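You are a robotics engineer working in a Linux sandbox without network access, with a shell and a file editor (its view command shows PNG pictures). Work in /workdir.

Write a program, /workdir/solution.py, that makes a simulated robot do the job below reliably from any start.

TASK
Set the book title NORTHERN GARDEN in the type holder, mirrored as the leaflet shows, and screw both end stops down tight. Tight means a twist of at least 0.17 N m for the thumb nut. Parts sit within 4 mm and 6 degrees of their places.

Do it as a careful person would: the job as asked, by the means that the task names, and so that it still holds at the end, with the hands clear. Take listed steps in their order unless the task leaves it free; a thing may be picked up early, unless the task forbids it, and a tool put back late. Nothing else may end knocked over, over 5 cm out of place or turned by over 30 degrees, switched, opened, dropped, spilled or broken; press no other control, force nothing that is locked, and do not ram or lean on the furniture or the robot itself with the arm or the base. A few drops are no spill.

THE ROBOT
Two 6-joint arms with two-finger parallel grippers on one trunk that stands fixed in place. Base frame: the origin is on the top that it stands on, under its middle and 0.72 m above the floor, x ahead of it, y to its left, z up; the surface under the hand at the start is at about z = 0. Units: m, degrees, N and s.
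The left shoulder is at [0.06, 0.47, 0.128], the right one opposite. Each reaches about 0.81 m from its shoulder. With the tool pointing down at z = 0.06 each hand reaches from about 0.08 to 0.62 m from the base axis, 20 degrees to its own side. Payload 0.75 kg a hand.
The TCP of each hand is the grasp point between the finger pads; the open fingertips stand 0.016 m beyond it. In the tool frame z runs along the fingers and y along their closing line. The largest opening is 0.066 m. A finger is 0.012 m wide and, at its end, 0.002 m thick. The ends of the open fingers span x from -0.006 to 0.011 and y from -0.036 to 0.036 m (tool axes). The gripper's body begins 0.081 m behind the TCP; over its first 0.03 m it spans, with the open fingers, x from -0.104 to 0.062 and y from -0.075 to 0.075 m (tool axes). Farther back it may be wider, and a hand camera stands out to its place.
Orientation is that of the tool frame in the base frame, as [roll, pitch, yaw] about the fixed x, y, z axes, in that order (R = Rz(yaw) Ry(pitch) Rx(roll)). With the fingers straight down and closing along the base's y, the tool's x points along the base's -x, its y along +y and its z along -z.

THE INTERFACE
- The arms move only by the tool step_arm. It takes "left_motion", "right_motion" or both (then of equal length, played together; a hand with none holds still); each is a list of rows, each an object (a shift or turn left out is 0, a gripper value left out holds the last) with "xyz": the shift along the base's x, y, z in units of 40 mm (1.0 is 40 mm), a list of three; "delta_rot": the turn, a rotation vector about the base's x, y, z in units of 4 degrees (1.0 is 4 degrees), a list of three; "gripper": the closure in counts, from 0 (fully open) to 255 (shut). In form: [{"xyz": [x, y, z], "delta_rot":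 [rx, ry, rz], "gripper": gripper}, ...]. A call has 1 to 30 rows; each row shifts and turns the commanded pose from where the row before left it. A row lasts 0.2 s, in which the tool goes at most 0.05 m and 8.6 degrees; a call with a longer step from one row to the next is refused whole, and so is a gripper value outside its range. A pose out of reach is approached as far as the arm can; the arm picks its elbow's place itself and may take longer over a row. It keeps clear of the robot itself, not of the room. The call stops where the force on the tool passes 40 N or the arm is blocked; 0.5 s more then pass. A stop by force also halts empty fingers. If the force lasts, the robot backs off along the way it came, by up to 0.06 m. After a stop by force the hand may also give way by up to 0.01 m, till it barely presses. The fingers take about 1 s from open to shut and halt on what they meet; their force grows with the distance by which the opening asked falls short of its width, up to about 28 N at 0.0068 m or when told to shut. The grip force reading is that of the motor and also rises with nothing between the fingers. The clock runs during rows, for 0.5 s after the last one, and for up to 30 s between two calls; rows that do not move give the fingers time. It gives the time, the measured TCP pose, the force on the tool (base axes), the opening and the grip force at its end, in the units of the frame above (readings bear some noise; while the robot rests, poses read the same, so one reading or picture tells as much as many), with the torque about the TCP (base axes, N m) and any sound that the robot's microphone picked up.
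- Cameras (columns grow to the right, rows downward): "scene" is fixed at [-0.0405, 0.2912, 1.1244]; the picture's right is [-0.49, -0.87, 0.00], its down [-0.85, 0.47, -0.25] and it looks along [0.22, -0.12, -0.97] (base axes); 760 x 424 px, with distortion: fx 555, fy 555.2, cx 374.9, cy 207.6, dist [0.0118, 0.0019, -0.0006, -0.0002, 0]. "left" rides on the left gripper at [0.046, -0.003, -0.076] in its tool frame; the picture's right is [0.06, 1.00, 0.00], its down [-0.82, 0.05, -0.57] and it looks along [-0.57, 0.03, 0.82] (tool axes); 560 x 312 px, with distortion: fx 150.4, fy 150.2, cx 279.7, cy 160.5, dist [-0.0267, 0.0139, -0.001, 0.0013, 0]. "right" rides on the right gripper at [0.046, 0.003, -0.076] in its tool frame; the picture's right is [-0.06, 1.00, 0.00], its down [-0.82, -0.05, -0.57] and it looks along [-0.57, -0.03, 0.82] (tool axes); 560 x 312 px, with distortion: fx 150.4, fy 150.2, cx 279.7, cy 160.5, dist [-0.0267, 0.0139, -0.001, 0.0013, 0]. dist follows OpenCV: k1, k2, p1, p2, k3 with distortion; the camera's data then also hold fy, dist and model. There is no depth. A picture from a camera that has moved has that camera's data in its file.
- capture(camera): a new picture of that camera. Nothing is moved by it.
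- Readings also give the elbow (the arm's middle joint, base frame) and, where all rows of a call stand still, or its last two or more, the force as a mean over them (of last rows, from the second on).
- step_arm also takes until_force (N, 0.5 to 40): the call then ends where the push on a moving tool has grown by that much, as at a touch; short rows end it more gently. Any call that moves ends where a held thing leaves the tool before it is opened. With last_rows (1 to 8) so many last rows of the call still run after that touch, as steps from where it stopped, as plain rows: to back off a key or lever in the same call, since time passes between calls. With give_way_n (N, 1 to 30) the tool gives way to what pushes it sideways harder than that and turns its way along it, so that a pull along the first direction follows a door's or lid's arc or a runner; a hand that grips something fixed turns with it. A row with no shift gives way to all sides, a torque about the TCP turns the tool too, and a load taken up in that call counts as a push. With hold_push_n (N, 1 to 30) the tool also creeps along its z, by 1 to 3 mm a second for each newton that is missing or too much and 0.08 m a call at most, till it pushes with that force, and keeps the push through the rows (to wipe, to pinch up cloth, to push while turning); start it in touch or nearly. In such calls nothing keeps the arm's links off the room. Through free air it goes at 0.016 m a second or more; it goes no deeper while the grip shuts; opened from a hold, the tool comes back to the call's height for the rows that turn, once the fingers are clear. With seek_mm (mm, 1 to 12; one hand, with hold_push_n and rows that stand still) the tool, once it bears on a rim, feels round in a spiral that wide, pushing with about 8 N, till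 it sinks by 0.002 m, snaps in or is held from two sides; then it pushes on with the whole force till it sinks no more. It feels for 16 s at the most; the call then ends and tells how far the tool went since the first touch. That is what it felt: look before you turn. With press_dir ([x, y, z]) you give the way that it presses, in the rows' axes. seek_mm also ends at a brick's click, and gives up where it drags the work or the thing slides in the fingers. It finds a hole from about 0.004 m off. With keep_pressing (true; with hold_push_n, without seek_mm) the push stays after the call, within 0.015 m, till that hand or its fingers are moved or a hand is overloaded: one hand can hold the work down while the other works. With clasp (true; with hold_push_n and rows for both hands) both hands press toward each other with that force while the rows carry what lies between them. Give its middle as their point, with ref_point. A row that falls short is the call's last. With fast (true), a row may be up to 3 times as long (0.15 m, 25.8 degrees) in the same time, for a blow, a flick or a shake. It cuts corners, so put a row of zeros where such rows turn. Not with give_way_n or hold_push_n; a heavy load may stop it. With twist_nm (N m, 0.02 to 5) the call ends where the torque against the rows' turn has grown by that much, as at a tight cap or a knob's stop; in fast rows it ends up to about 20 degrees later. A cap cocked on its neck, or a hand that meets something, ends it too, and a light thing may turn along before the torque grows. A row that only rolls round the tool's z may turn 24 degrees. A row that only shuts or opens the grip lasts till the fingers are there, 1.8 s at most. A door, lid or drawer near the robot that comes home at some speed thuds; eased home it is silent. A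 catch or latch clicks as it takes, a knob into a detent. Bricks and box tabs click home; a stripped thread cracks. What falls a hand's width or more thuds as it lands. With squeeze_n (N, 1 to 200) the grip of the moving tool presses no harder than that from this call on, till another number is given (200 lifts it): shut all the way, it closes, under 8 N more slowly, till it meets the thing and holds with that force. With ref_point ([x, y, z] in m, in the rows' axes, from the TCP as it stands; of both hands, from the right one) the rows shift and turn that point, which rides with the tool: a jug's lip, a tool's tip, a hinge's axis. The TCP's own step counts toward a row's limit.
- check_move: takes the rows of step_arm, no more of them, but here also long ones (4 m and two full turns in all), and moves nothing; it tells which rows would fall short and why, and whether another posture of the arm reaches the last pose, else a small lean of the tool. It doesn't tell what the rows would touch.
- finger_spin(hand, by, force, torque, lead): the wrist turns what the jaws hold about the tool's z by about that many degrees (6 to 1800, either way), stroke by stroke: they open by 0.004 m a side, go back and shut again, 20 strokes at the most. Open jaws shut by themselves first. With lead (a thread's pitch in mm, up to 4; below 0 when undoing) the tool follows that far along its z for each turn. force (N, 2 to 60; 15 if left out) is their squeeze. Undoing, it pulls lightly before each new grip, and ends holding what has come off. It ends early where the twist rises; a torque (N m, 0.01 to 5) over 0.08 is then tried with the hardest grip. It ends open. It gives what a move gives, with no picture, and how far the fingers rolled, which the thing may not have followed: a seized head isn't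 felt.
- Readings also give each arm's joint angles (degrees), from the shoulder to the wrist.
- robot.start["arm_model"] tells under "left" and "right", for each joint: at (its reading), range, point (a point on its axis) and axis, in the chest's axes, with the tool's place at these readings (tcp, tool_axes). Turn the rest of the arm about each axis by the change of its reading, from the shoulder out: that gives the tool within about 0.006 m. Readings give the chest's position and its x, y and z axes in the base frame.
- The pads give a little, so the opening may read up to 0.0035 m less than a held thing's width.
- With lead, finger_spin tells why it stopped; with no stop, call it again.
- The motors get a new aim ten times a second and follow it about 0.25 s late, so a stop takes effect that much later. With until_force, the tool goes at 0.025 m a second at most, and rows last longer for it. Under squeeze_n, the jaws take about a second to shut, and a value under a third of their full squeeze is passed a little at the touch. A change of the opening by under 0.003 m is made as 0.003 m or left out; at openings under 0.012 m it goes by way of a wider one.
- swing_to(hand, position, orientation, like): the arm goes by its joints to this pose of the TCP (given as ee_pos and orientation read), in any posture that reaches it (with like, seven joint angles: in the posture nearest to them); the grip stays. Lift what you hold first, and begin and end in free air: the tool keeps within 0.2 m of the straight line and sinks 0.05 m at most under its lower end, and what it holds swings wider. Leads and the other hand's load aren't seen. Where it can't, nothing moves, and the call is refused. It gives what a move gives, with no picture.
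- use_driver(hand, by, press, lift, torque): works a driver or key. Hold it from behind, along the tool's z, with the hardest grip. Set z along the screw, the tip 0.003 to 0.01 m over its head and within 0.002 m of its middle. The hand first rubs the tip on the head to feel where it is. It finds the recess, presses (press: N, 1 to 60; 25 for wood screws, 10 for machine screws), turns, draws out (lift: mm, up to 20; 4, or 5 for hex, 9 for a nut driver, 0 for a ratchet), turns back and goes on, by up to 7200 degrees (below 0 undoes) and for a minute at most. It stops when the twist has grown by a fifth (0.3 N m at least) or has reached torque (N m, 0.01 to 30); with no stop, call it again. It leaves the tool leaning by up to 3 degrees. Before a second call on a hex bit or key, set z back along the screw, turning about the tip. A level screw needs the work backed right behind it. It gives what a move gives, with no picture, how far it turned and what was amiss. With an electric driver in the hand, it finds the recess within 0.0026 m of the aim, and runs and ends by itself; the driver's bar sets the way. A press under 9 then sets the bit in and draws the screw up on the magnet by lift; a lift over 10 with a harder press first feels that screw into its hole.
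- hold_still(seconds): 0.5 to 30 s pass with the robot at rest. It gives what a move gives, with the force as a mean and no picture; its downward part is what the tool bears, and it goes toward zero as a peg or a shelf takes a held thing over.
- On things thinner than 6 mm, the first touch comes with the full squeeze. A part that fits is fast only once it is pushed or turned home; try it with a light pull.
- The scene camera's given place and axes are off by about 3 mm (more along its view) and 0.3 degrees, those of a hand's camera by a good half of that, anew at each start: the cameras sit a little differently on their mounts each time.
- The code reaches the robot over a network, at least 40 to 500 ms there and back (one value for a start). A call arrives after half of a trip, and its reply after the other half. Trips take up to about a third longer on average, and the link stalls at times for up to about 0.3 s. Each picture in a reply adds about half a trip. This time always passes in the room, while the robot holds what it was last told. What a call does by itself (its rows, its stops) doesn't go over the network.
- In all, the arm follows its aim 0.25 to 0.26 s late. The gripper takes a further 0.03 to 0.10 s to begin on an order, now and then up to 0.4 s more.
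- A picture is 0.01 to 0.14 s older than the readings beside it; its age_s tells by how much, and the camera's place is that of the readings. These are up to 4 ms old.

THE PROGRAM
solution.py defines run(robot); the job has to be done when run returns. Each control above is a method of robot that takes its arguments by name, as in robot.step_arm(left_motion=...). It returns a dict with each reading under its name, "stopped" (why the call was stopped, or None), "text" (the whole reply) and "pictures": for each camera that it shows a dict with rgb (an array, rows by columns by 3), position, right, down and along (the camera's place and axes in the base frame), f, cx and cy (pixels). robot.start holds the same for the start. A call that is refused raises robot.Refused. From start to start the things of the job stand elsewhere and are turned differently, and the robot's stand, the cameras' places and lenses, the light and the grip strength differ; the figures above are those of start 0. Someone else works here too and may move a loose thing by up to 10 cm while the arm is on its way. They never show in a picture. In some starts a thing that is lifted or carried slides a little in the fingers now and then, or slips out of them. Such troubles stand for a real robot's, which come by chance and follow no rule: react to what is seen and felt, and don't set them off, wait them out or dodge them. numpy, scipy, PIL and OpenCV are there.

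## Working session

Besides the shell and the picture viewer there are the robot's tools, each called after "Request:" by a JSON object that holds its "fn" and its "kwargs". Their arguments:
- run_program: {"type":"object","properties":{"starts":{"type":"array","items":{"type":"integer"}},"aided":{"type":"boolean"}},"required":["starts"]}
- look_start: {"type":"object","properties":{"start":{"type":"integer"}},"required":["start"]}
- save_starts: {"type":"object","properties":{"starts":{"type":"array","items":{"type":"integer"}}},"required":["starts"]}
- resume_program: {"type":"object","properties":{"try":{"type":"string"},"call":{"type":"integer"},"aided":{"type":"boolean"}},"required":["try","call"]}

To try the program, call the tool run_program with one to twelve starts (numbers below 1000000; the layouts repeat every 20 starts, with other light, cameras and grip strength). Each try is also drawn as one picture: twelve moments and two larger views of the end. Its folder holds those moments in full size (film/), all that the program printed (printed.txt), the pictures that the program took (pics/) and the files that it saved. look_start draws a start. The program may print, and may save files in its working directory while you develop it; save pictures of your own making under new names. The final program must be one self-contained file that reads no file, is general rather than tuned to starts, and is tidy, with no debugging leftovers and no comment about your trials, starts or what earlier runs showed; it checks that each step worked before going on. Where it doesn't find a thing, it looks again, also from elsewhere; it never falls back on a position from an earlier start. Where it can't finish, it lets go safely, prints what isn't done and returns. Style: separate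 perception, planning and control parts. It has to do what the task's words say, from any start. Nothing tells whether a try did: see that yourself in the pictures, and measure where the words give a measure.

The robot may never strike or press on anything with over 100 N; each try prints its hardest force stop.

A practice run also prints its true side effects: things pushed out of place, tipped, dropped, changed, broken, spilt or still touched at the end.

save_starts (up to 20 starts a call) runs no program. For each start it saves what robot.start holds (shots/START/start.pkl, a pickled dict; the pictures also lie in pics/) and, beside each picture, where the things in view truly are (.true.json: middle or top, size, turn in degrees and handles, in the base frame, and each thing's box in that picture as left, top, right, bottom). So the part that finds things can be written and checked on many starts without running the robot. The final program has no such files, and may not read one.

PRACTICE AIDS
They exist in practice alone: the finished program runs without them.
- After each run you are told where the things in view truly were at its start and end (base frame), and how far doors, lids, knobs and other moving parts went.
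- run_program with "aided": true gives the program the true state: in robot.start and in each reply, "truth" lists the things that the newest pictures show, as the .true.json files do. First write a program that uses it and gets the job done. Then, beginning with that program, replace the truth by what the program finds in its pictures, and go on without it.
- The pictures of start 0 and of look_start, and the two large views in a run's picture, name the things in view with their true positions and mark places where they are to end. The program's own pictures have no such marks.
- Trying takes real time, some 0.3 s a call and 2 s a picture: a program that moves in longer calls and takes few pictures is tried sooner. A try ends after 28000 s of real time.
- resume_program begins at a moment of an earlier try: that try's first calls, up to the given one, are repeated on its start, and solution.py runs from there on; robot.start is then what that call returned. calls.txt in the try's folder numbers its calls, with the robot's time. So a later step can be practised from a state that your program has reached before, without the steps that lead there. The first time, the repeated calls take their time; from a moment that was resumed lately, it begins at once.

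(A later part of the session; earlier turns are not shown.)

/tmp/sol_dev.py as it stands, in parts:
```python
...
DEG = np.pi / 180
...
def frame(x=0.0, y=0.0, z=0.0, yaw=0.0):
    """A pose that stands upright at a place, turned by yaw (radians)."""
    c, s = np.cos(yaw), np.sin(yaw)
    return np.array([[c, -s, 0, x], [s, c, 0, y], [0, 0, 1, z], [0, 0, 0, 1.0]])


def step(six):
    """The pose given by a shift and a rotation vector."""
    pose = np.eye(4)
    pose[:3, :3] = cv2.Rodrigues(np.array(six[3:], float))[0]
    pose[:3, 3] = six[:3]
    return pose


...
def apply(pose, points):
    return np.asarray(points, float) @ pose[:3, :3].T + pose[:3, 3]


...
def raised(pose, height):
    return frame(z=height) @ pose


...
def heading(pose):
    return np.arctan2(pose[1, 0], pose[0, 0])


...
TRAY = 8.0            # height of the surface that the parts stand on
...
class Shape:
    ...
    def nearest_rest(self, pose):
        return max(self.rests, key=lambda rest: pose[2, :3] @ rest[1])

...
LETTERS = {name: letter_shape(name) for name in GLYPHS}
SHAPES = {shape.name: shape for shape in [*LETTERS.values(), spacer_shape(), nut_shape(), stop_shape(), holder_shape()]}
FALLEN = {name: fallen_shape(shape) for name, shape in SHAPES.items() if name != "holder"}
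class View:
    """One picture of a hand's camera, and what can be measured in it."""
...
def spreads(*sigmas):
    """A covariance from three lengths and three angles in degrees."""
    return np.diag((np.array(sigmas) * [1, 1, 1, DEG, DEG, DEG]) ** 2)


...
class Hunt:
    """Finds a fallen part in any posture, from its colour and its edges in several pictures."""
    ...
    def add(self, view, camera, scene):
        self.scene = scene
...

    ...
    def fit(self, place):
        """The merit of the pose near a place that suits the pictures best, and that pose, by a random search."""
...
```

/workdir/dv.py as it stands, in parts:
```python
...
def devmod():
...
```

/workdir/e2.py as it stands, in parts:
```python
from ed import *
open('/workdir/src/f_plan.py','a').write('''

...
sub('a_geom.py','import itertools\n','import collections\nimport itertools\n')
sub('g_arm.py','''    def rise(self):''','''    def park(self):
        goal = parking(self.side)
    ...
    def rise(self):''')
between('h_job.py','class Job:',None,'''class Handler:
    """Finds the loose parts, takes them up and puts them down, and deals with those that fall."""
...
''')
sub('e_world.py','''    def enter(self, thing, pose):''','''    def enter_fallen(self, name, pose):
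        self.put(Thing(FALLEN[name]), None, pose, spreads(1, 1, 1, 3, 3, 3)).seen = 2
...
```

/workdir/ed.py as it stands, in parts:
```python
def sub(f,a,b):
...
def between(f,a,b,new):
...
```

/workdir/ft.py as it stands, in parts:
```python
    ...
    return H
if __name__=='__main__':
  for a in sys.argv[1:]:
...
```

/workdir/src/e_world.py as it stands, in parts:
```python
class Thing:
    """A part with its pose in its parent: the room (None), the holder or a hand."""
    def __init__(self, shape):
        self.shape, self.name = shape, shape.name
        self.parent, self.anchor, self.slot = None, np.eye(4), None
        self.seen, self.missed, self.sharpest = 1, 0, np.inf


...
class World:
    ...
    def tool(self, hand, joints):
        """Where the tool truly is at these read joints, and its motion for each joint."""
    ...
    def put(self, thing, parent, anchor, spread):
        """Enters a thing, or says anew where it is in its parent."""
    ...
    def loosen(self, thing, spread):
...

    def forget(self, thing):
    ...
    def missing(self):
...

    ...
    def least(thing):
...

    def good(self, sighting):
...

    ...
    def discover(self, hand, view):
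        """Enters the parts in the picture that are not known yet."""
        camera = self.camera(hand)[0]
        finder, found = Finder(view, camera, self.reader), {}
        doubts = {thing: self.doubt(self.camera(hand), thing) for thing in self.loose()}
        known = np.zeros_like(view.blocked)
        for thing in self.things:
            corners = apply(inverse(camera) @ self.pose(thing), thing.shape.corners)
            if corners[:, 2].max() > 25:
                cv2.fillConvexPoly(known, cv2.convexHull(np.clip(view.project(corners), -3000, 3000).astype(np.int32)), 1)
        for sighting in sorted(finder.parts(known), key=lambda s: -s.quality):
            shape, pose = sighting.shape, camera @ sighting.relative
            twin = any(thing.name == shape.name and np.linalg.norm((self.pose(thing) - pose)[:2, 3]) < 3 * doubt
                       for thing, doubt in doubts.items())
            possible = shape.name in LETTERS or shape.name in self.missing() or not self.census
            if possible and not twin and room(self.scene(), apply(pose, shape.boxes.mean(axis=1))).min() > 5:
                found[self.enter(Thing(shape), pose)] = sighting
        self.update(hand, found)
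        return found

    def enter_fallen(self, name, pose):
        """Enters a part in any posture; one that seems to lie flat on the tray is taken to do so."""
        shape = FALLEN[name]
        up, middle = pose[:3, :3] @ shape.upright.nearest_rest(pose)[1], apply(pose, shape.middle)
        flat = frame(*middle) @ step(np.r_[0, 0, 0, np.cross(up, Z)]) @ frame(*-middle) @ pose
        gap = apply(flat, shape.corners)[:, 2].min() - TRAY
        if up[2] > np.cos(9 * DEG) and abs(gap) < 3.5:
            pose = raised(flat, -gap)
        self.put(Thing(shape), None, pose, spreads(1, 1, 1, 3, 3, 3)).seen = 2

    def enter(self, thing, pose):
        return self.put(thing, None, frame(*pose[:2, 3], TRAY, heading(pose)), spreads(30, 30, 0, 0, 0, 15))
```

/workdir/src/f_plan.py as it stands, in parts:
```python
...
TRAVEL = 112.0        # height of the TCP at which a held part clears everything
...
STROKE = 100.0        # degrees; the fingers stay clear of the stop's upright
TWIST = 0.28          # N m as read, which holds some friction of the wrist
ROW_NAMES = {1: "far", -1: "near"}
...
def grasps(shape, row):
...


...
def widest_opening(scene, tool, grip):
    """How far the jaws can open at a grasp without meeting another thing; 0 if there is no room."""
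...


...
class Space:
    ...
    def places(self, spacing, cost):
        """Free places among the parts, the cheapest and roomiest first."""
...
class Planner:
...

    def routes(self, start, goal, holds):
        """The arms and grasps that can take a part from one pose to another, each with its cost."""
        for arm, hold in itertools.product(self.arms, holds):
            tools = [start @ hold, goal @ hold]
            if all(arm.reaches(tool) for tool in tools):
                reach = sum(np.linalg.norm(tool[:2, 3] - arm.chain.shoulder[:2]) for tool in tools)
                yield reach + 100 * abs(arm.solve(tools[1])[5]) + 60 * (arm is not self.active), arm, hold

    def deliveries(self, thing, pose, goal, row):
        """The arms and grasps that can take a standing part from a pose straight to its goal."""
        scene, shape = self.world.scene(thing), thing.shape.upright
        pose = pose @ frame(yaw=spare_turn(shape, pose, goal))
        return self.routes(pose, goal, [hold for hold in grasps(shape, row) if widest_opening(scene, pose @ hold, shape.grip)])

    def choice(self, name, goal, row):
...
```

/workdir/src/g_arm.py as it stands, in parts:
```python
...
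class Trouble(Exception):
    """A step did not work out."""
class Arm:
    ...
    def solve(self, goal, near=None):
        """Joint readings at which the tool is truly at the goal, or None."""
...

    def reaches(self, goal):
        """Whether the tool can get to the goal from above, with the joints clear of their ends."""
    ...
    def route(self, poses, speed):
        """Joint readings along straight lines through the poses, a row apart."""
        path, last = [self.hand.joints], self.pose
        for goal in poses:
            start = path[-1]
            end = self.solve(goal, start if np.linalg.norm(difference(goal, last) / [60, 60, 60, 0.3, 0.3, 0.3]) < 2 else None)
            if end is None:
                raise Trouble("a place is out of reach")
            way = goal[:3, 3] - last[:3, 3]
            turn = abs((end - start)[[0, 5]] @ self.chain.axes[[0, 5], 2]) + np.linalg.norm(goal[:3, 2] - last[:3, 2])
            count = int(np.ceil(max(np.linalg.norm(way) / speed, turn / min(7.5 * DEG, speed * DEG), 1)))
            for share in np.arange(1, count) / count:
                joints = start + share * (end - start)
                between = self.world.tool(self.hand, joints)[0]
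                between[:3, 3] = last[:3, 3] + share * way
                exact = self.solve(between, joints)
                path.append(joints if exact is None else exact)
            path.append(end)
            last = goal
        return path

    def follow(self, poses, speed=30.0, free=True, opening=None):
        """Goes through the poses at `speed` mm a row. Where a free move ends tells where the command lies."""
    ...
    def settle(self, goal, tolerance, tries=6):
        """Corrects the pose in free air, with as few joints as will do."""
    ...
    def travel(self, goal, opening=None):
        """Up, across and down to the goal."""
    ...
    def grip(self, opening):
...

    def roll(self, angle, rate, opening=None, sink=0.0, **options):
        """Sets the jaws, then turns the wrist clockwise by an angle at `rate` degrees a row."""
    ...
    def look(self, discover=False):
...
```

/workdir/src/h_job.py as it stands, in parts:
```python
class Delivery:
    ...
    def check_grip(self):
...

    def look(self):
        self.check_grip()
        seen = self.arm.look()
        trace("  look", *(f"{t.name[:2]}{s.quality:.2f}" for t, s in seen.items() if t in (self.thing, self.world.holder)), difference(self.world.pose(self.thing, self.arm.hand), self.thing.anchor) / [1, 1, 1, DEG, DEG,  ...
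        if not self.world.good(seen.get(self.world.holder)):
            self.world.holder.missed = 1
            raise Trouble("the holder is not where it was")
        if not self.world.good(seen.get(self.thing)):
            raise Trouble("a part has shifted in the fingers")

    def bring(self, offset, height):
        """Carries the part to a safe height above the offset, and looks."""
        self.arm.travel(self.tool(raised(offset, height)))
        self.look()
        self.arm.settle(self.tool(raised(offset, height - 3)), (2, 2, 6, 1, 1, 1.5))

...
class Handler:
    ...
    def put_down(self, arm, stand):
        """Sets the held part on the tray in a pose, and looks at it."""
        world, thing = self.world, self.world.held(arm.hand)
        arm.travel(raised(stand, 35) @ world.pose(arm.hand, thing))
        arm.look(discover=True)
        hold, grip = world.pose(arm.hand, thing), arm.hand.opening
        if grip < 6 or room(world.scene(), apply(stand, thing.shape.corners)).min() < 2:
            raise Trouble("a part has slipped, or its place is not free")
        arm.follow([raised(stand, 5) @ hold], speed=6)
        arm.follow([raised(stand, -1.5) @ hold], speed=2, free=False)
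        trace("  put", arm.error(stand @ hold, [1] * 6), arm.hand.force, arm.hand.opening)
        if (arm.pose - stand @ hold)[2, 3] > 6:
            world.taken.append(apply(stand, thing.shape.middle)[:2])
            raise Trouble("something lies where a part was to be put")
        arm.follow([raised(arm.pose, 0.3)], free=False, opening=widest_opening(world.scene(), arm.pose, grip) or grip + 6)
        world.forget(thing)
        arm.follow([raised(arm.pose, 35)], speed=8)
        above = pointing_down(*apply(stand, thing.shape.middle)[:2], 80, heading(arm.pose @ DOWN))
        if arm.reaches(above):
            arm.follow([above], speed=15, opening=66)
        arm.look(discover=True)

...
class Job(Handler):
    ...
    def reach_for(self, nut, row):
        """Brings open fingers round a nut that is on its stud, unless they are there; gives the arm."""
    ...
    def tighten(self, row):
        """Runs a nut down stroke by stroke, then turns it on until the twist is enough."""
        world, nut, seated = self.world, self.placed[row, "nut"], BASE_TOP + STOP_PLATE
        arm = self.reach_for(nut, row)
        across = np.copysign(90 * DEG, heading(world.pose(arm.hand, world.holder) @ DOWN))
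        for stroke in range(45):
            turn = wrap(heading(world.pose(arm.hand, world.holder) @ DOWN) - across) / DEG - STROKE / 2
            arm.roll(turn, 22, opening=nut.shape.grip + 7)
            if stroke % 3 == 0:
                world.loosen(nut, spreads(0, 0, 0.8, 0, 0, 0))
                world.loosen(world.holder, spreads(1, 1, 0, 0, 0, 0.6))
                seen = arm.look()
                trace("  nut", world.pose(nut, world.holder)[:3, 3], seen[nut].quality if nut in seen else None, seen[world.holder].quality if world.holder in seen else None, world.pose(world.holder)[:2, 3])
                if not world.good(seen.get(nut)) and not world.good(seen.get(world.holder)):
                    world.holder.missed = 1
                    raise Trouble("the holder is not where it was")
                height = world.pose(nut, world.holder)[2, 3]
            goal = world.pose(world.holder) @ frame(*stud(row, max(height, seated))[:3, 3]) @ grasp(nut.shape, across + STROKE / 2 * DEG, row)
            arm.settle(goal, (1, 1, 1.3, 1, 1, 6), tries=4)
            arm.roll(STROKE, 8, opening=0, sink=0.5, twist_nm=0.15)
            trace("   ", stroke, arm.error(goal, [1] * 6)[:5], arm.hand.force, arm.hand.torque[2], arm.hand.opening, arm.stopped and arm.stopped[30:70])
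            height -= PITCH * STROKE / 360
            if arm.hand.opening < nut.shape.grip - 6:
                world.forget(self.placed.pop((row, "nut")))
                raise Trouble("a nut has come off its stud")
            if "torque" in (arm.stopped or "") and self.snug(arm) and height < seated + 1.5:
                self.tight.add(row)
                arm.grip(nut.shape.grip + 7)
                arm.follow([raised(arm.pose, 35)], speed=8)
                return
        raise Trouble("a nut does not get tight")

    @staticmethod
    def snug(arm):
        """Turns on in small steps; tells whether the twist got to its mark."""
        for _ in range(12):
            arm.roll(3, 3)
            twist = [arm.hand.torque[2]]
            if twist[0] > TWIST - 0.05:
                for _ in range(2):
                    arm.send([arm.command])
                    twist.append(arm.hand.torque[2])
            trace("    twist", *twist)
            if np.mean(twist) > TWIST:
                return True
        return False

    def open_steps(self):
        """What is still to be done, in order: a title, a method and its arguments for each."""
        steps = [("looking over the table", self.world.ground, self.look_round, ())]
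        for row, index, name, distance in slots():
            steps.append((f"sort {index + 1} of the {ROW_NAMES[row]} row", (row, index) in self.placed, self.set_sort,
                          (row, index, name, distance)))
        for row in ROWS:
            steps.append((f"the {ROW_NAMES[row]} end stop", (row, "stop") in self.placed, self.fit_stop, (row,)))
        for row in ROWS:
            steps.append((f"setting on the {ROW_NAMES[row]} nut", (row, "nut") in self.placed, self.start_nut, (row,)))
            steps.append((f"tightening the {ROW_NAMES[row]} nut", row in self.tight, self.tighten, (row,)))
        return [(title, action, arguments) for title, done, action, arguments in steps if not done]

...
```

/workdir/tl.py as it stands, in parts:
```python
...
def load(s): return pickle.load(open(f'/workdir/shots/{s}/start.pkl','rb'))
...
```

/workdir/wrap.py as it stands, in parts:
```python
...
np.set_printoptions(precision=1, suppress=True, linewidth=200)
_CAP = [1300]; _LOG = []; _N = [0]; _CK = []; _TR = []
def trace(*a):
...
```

```bash
cd /workdir; cp -r src src_024; cat > /tmp/e.py <<'EOF'
from ed import *
# 1 stops
sub('e_world.py','''            possible = shape.name in LETTERS or shape.name in self.missing() or not self.census
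''','''            possible = shape.name in LETTERS or not self.census or (shape.name in self.missing() and shape.name != "stop")
''')
sub('e_world.py','''        """Enters the parts in the picture that are not known yet."""
''','''        """Enters the parts in the picture that are not known yet.

        One picture does not tell a standing stop from a fallen one, so a lost stop is left to the hunt.
        """
''')
between('e_world.py','    def enter_fallen(','    def enter(self','''    def enter_fallen(self, name, pose):
        """Enters a part in any posture; one that seems to lie flat on the tray is taken to do so."""
        shape, spread = FALLEN[name], spreads(1, 1, 1, 3, 3, 3)
        rank, axis = shape.upright.nearest_rest(pose)
        up, middle = pose[:3, :3] @ axis, apply(pose, shape.middle)
        flat = frame(*middle) @ step(np.r_[0, 0, 0, np.cross(up, Z)]) @ frame(*-middle) @ pose
        gap = apply(flat, shape.corners)[:, 2].min() - TRAY
        if up[2] > np.cos(9 * DEG) and abs(gap) < 3.5:
            pose = raised(flat, -gap)
            if name == "stop" and rank == 0:
                shape, spread = shape.upright, spreads(1.5, 1.5, 0, 0, 0, 3)
                pose = frame(*pose[:2, 3], TRAY, heading(pose))
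        self.put(Thing(shape), None, pose, spread).seen = 2

''')
# 2 balk once
sub('e_world.py','''        self.seen, self.missed, self.sharpest = 1, 0, np.inf
''','''        self.seen, self.missed, self.sharpest, self.balked = 1, 0, np.inf, False
''')
sub('h_job.py','''        if (arm.pose - stand @ hold)[2, 3] > 6:
            world.taken''','''        if (arm.pose - stand @ hold)[2, 3] > 6 and not thing.balked:
            thing.balked = True
            world.taken''')
# 3 margins
sub('f_plan.py','''            if all(arm.reaches(tool) for tool in tools):
''','''            if all(arm.reaches(tool) for tool in tools) and arm.solve(raised(tools[1], TRAVEL - tools[1][2, 3]))[2] > elbow * DEG:
''')
sub('f_plan.py','''    def routes(self, start, goal, holds):
        """The arms and grasps that can take a part from one pose to another, each with its cost."""
''','''    def routes(self, start, goal, holds, elbow=0):
        """The arms and grasps that can take a part from one pose to another, each with its cost.

        A bend that is left in the elbow gives room for tilting the part at its goal.
        """
''')
sub('f_plan.py','''        return self.routes(pose, goal, [hold for hold in grasps(shape, row) if widest_opening(scene, pose @ hold, shape.grip)])
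''','''        holds = [hold for hold in grasps(shape, row) if widest_opening(scene, pose @ hold, shape.grip)]
        return self.routes(pose, goal, holds, elbow=22 if shape.name == "stop" else 0)
''')
sub('g_arm.py','''            if end is None:
                raise''','''            if end is None:
                self.refused.append(goal)
                raise''')
# 4 snug
sub('f_plan.py','TWIST = 0.28 ','TWIST = 0.26 ')
between('h_job.py','            if arm.hand.opening < nut.shape.grip - 6:','    def open_steps','''            if arm.hand.opening < nut.shape.grip - 6:
                raise Trouble("the fingers have lost the nut")
            if "torque" in (arm.stopped or "") and height < seated + 1.5:
                marks += self.snug(arm, 3 - marks)
            if marks == 3:
                self.tight.add(row)
                arm.grip(nut.shape.grip + 7)
                arm.follow([raised(arm.pose, 35)], speed=8)
                return
        raise Trouble("a nut does not get tight")

    @staticmethod
    def snug(arm, wanted):
        """Turns on in small steps until the twist has passed its mark so often; tells how often it did."""
        marks = 0
        for _ in range(12):
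            if marks < wanted:
                arm.roll(3, 3)
                marks += arm.hand.torque[2] > TWIST
                trace("    twist", arm.hand.torque[2])
        return marks

''')
sub('h_job.py','''        arm = self.reach_for(nut, row)
''','''        arm, marks = self.reach_for(nut, row), 0
''')
# 5 reach_for
sub('h_job.py','''            arm.look()
            arm.settle(raised(world.pose(nut), 28) @ hold, (1.5, 1.5, 5, 1, 1, 4))
''','''            world.loosen(nut, spreads(0, 0, 1.5, 0, 0, 0))
            first = arm.look()
            arm.settle(raised(world.pose(nut), 28) @ hold, (1.5, 1.5, 5, 1, 1, 4))
            second = arm.look()
            if not world.good(second.get(world.holder)):
                world.holder.missed = 1
                raise Trouble("the holder is not where it was")
            if not world.good(first.get(nut)) and not world.good(second.get(nut)):
                world.forget(self.placed.pop((row, "nut")))
                raise Trouble("a nut has come off its stud")
''')
# 7 holder tolerance
sub('h_job.py','''    def look(self):
        self.check_grip()''','''    def look(self, first=False):
        """Makes sure of the part and of the holder; from close by, the hand hides much of that."""
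        self.check_grip()''')
sub('h_job.py','''        if not self.world.good(seen.get(self.world.holder)):
            self.world.holder.missed = 1''','''        holder = seen.get(self.world.holder)
        if holder is None or holder.quality < (1 if first else 0.75) * self.world.least(holder.shape):
            self.world.holder.missed = 1''')
sub('h_job.py','''        self.arm.travel(self.tool(raised(offset, height)))
        self.look()''','''        self.arm.travel(self.tool(raised(offset, height)))
        self.look(first=True)''')
EOF
PYTHONPATH=. python /tmp/e.py; sed -i "s/if o\[2\] == \"Arm\": x.refused = \[\]/if o[2] == \"Arm\": x.refused = []\n        if o[2] == 'Thing': x.balked = False/" wrap.py
cat > ft2.py <<'EOF'
from dv import *
S=devmod(); D=pickle.load(open('ds.pkl','rb'))
def hunt(d):
    H=S.Hunt(d['name'])
    for v in d['views']:
        V=S.View(v['pic']); V.blocked=v['blocked']; H.add(V,v['cam'],[(S.SHAPES[n],p) for n,p in d['views'][-1]['things']])
    return H
if __name__=='__main__':
  for k in eval(sys.argv[1]):
    d=D[k]; t0=time.time(); H=hunt(d); t1=time.time()-t0; C=H.places(d['place'],130); C=[c for c in C if 105<c[0]<390 and -385<c[1]<420]; s=''
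    for c in C[:int(sys.argv[2])]:
        m,pose=H.fit(c); mid=S.apply(pose,H.shape.middle); ok=np.linalg.norm((mid-d['place'])[:2])<(16 if d['name']=='stop' else 9)
        s+=f" {'*' if ok else ''}{m:.2f}"
    print(k,d['tag'],repr(d['name']),len(d['views']),len(C),s,f'{t1:.0f}/{time.time()-t0:.0f}s',flush=True)
EOF
python -c "
import pickle
D=pickle.load(open('/workdir/ds.pkl','rb'))
print(len(D),[(k,d['name'],len(d['views'])) for k,d in enumerate(D)])"; cat mkds.py; grep -n -E "candidate|fitted|search|DROP|TROUBLE" runs/024_start28/trace.txt | cut -c1-150 | tail -50
```

```text
85 [(0, 'H', 7), (1, 'H', 4), (2, 'R', 8), (3, 'R', 8), (4, 'R', 8), (5, 'stop', 8), (6, 'O', 24), (7, 'O', 8), (8, 'N', 8), (9, ' ', 4), (10, ' ', 17), (11, ' ', 8), (12, ' ', 3), (13, ' ', 14), (14, 'E', 5), (15, 'E', 6), (16, 'N', 6), (17, 'E', 6), (18, ' ', 6), (19, 'R', 6), (20, 'stop', 6), (21, 'O', 6), (22, 'nut', 6), (23, 'G', 6), (24, 'T', 4), (25, 'stop', 4), (26, 'D', 5), (27, 'A', 4), (28, 'N', 4), (29, 'E', 6), (30, ' ', 6), (31, 'R', 6), (32, 'stop', 5), (33, 'O', 2), (34, 'nut', 6), (35, 'G', 6), (36, 'T', 2), (37, 'stop', 4), (38, 'D', 5), (39, 'A', 4), (40, 'N', 6), (41, 'E', 6), (42, ' ', 6), (43, 'R', 6), (44, 'stop', 4), (45, 'O', 4), (46, 'nut', 4), (47, 'G', 6), (48, 'T', 5), (49, 'stop', 4), (50, 'D', 6), (51, 'A', 4), (52, 'N', 6), (53, 'E', 5), (54, ' ', 6), (55, 'R', 6), (56, 'stop', 6), (57, 'nut', 4), (58, 'G', 6), (59, 'T', 4), (60, 'stop', 5), (61, 'D', 6), (62, 'A', 4), (63, 'N', 6), (64, 'E', 2), (65, ' ', 5), (66, 'R', 3), (67, 'stop', 4), (68, 'O', 4), (69, 'nut', 4), (70, 'G', 6), (71, 'T', 4), (72, 'stop', 4), (73, 'N', 6), (74, 'E', 3), (75, ' ', 4), (76, 'R', 3), (77, 'stop', 4), (78, 'O', 4), (79, 'nut', 4), (80, 'G', 6), (81, 'T', 5), (82, 'stop', 4),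 (83, 'D', 6), (84, 'A', 4)]
# dataset of searches in run 022: pictures of the ring(s), scene, true place
from dv import *
import re
S=devmod(); out=[]
def case(run,name,lo,hi,true=None,tag=''):
    L=runlog(run); vs=[]
    for e in L['log']:
        if lo<e['n']<=hi and 'world' in e:
            W,side,p,e=shot(S,run,e['n'],L); hand=W.hands[side]; W.observe(hand,p)
            vs.append(dict(pic=p,cam=W.camera(hand)[0],blocked=W.view.blocked,things=[(s.name,q) for s,q in W.scene() if not(s.name==' ' and name!=' ' and np.linalg.norm(q[:2,3]-true[:2])<8) and s is s.upright]))
    H=[x for x in L['start']['truth'] if 'holder' in x['name']][0]
    true=np.array(true,float)
    if tag=='true': true[:2]+=W.pose(W.holder)[:2,3]-1000*np.array(H['centre'][:2])
    out.append(dict(tag=f'{run[4:]}:{lo}',name=name,views=vs,place=true,drop=true)); print(out[-1]['tag'],len(vs),true)
case('022_start35','H',121,136,[199,-26.8,45.9]); case('022_start35','H',150,158,[191.8,-163,18.9])
case('022_start32','R',102,118,[258.6,110.2,25.2]); case('022_start32','R',161,177,[284.8,171.5,18.5]); case('022_start32','R',244,260,[318.6,-149.1,20.1]); case('022_start32','stop',134,150,[300.8,131.5,22.5])
case('022_start33','O',68,118,[214,-101,29],'true'); case('022_start33','O',140,156,[229.6,-74.1,27.1]); case('022_start33','N',327,343,[289.9,95.8,18.8])
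case('022_start33',' ',542,551,[220,59,59],'true'); case('022_start33',' ',563,600,[220,59,59],'true')
case('022_start36',' ',200,217,[191.7,111.8,25]); case('022_start36',' ',244,253,[199,50,46],'true'); case('022_start36',' ',244,275,[199,50,46],'true'); case('022_start36','E',356,368,[165,110.7,24.6]); case('022_start36','E',395,409,[143.1,9.8,16.2])
for k in range(1,7):
    for j,d in pickle.load(open(f'drops_020_start{k}.pkl','rb')).items():
        if len(d['views'])<3: continue
        off=[p for n,p in d['views'][-1]['things'] if n=='holder'][0][:3,3]-(220,15,8); off[2]=0
        out.append(dict(tag=f'{k}:{j}',name=d['name'],views=d['views'][1:],place=d['place']+off,drop=d['drop'],true=d['true']))
pickle.dump(out,open('ds.pkl','wb')); print(len(out))
225:[338] DROP 'stop' [247.2 112.4]
226:[338] TROUBLE the far end stop practice drop
228:[341] --- search 'stop' [237.6 131.2  93.6]
229:[349]   candidate [256.6 118.   32.7] [-0.9  0.   0.5] 0.67 True
230:[357]   fitted [256.4 117.7  32.9] [-0.9  0.   0.5] 0.67 True
256:[407] DROP 'stop' [218.8 -65.3]
257:[407] TROUBLE the near end stop practice drop
259:[410] --- search 'stop' [201.9 -98.9  94.5]
260:[418]   candidate [ 104.4 -100.8   15.5] [ 1.   0.1 -0.1] 0.34 True
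263:[430] TROUBLE the near end stop a part is not where it was
265:[433] --- search 'stop' [ 231.4 -130.9    8. ]
268:[443] TROUBLE the near end stop a part is not where it was
270:[446] --- search 'stop' [ 230.6 -150.2    8. ]
271:[454]   candidate [ 237.  -120.2   24.4] [-0.   0.5  0.9] 0.54 True
272:[462]   fitted [ 232.5 -135.9   24.6] [0.  0.5 0.9] 0.67 True
300:[513] DROP 'nut' [286.6  39.3]
301:[513] TROUBLE setting on the far nut practice drop
487:[853] TROUBLE setting on the far nut a nut has come off its stud
489:[856] --- search 'nut' [245.1 117.7  24.2]
490:[864]   candidate [262.9  17.8  47.4] [ 0.9 -0.4 -0.2] 0.63 True
491:[872]   fitted [264.7  14.4  29.3] [0.9 0.3 0.1] 0.47 False
492:[872]   candidate [253.5 111.   31.2] [-0.1  0.   1. ] 0.57 True
493:[880]   fitted [253.2 110.3  31.5] [ 0. -0.  1.] 0.56 True
499:[887] TROUBLE setting on the far nut the arm was stopped on its way
501:[890] --- search 'nut' [252.8 111.1  89.5]
502:[898]   candidate [261.7  18.   54. ] [-0.8 -0.7 -0.1] 0.61 True
503:[906]   fitted [263.2  25.2  44.1] [ 1.   0.1 -0.1] 0.44 False
504:[906]   candidate [251.8 112.3  31.1] [-0.  0.  1.] 0.58 True
505:[914]   fitted [251.4 111.3  31.9] [-0.  0.  1.] 0.58 True
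511:[922] TROUBLE setting on the far nut the arm was stopped on its way
513:[925] --- search 'nut' [250.5 115.2  90.9]
514:[933]   candidate [251.8 112.3  31.3] [-0.  -0.1  1. ] 0.60 True
515:[941]   fitted [251.2 111.9  31.7] [ 0.  -0.1  1. ] 0.58 True
521:[951] TROUBLE setting on the far nut the arm was stopped on its way
```

```bash
cd /workdir; cat > /tmp/e.py <<'EOF'
from ed import *
sub('h_job.py','''        arm, marks = self.reach_for(nut, row), 0
''','''        arm, stiff, marks = self.reach_for(nut, row), False, 0
''')
sub('h_job.py','''            if stroke % 3 == 0:
''','''            if stroke % 3 == 0 or stiff:
''')
sub('h_job.py','''            if "torque" in (arm.stopped or "") and height < seated + 1.5:
''','''            stiff = "torque" in (arm.stopped or "")
            if stiff and height < seated + 1.5:
''')
sub('h_job.py','''                world.loosen(world.holder, spreads(1, 1, 0, 0, 0, 0.6))
''','''                world.loosen(world.holder, spreads(1, 1, 0, 0, 0, 0.6) * (6 if stiff else 1))
''')
EOF
PYTHONPATH=. python /tmp/e.py; sed -i 's/_CAP = \[1300\]/_CAP = [1600]/' wrap.py; python mk.py; python -m pyflakes solution.py 2>&1 | head
```

```text
python3.13: No module named pyflakes
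```

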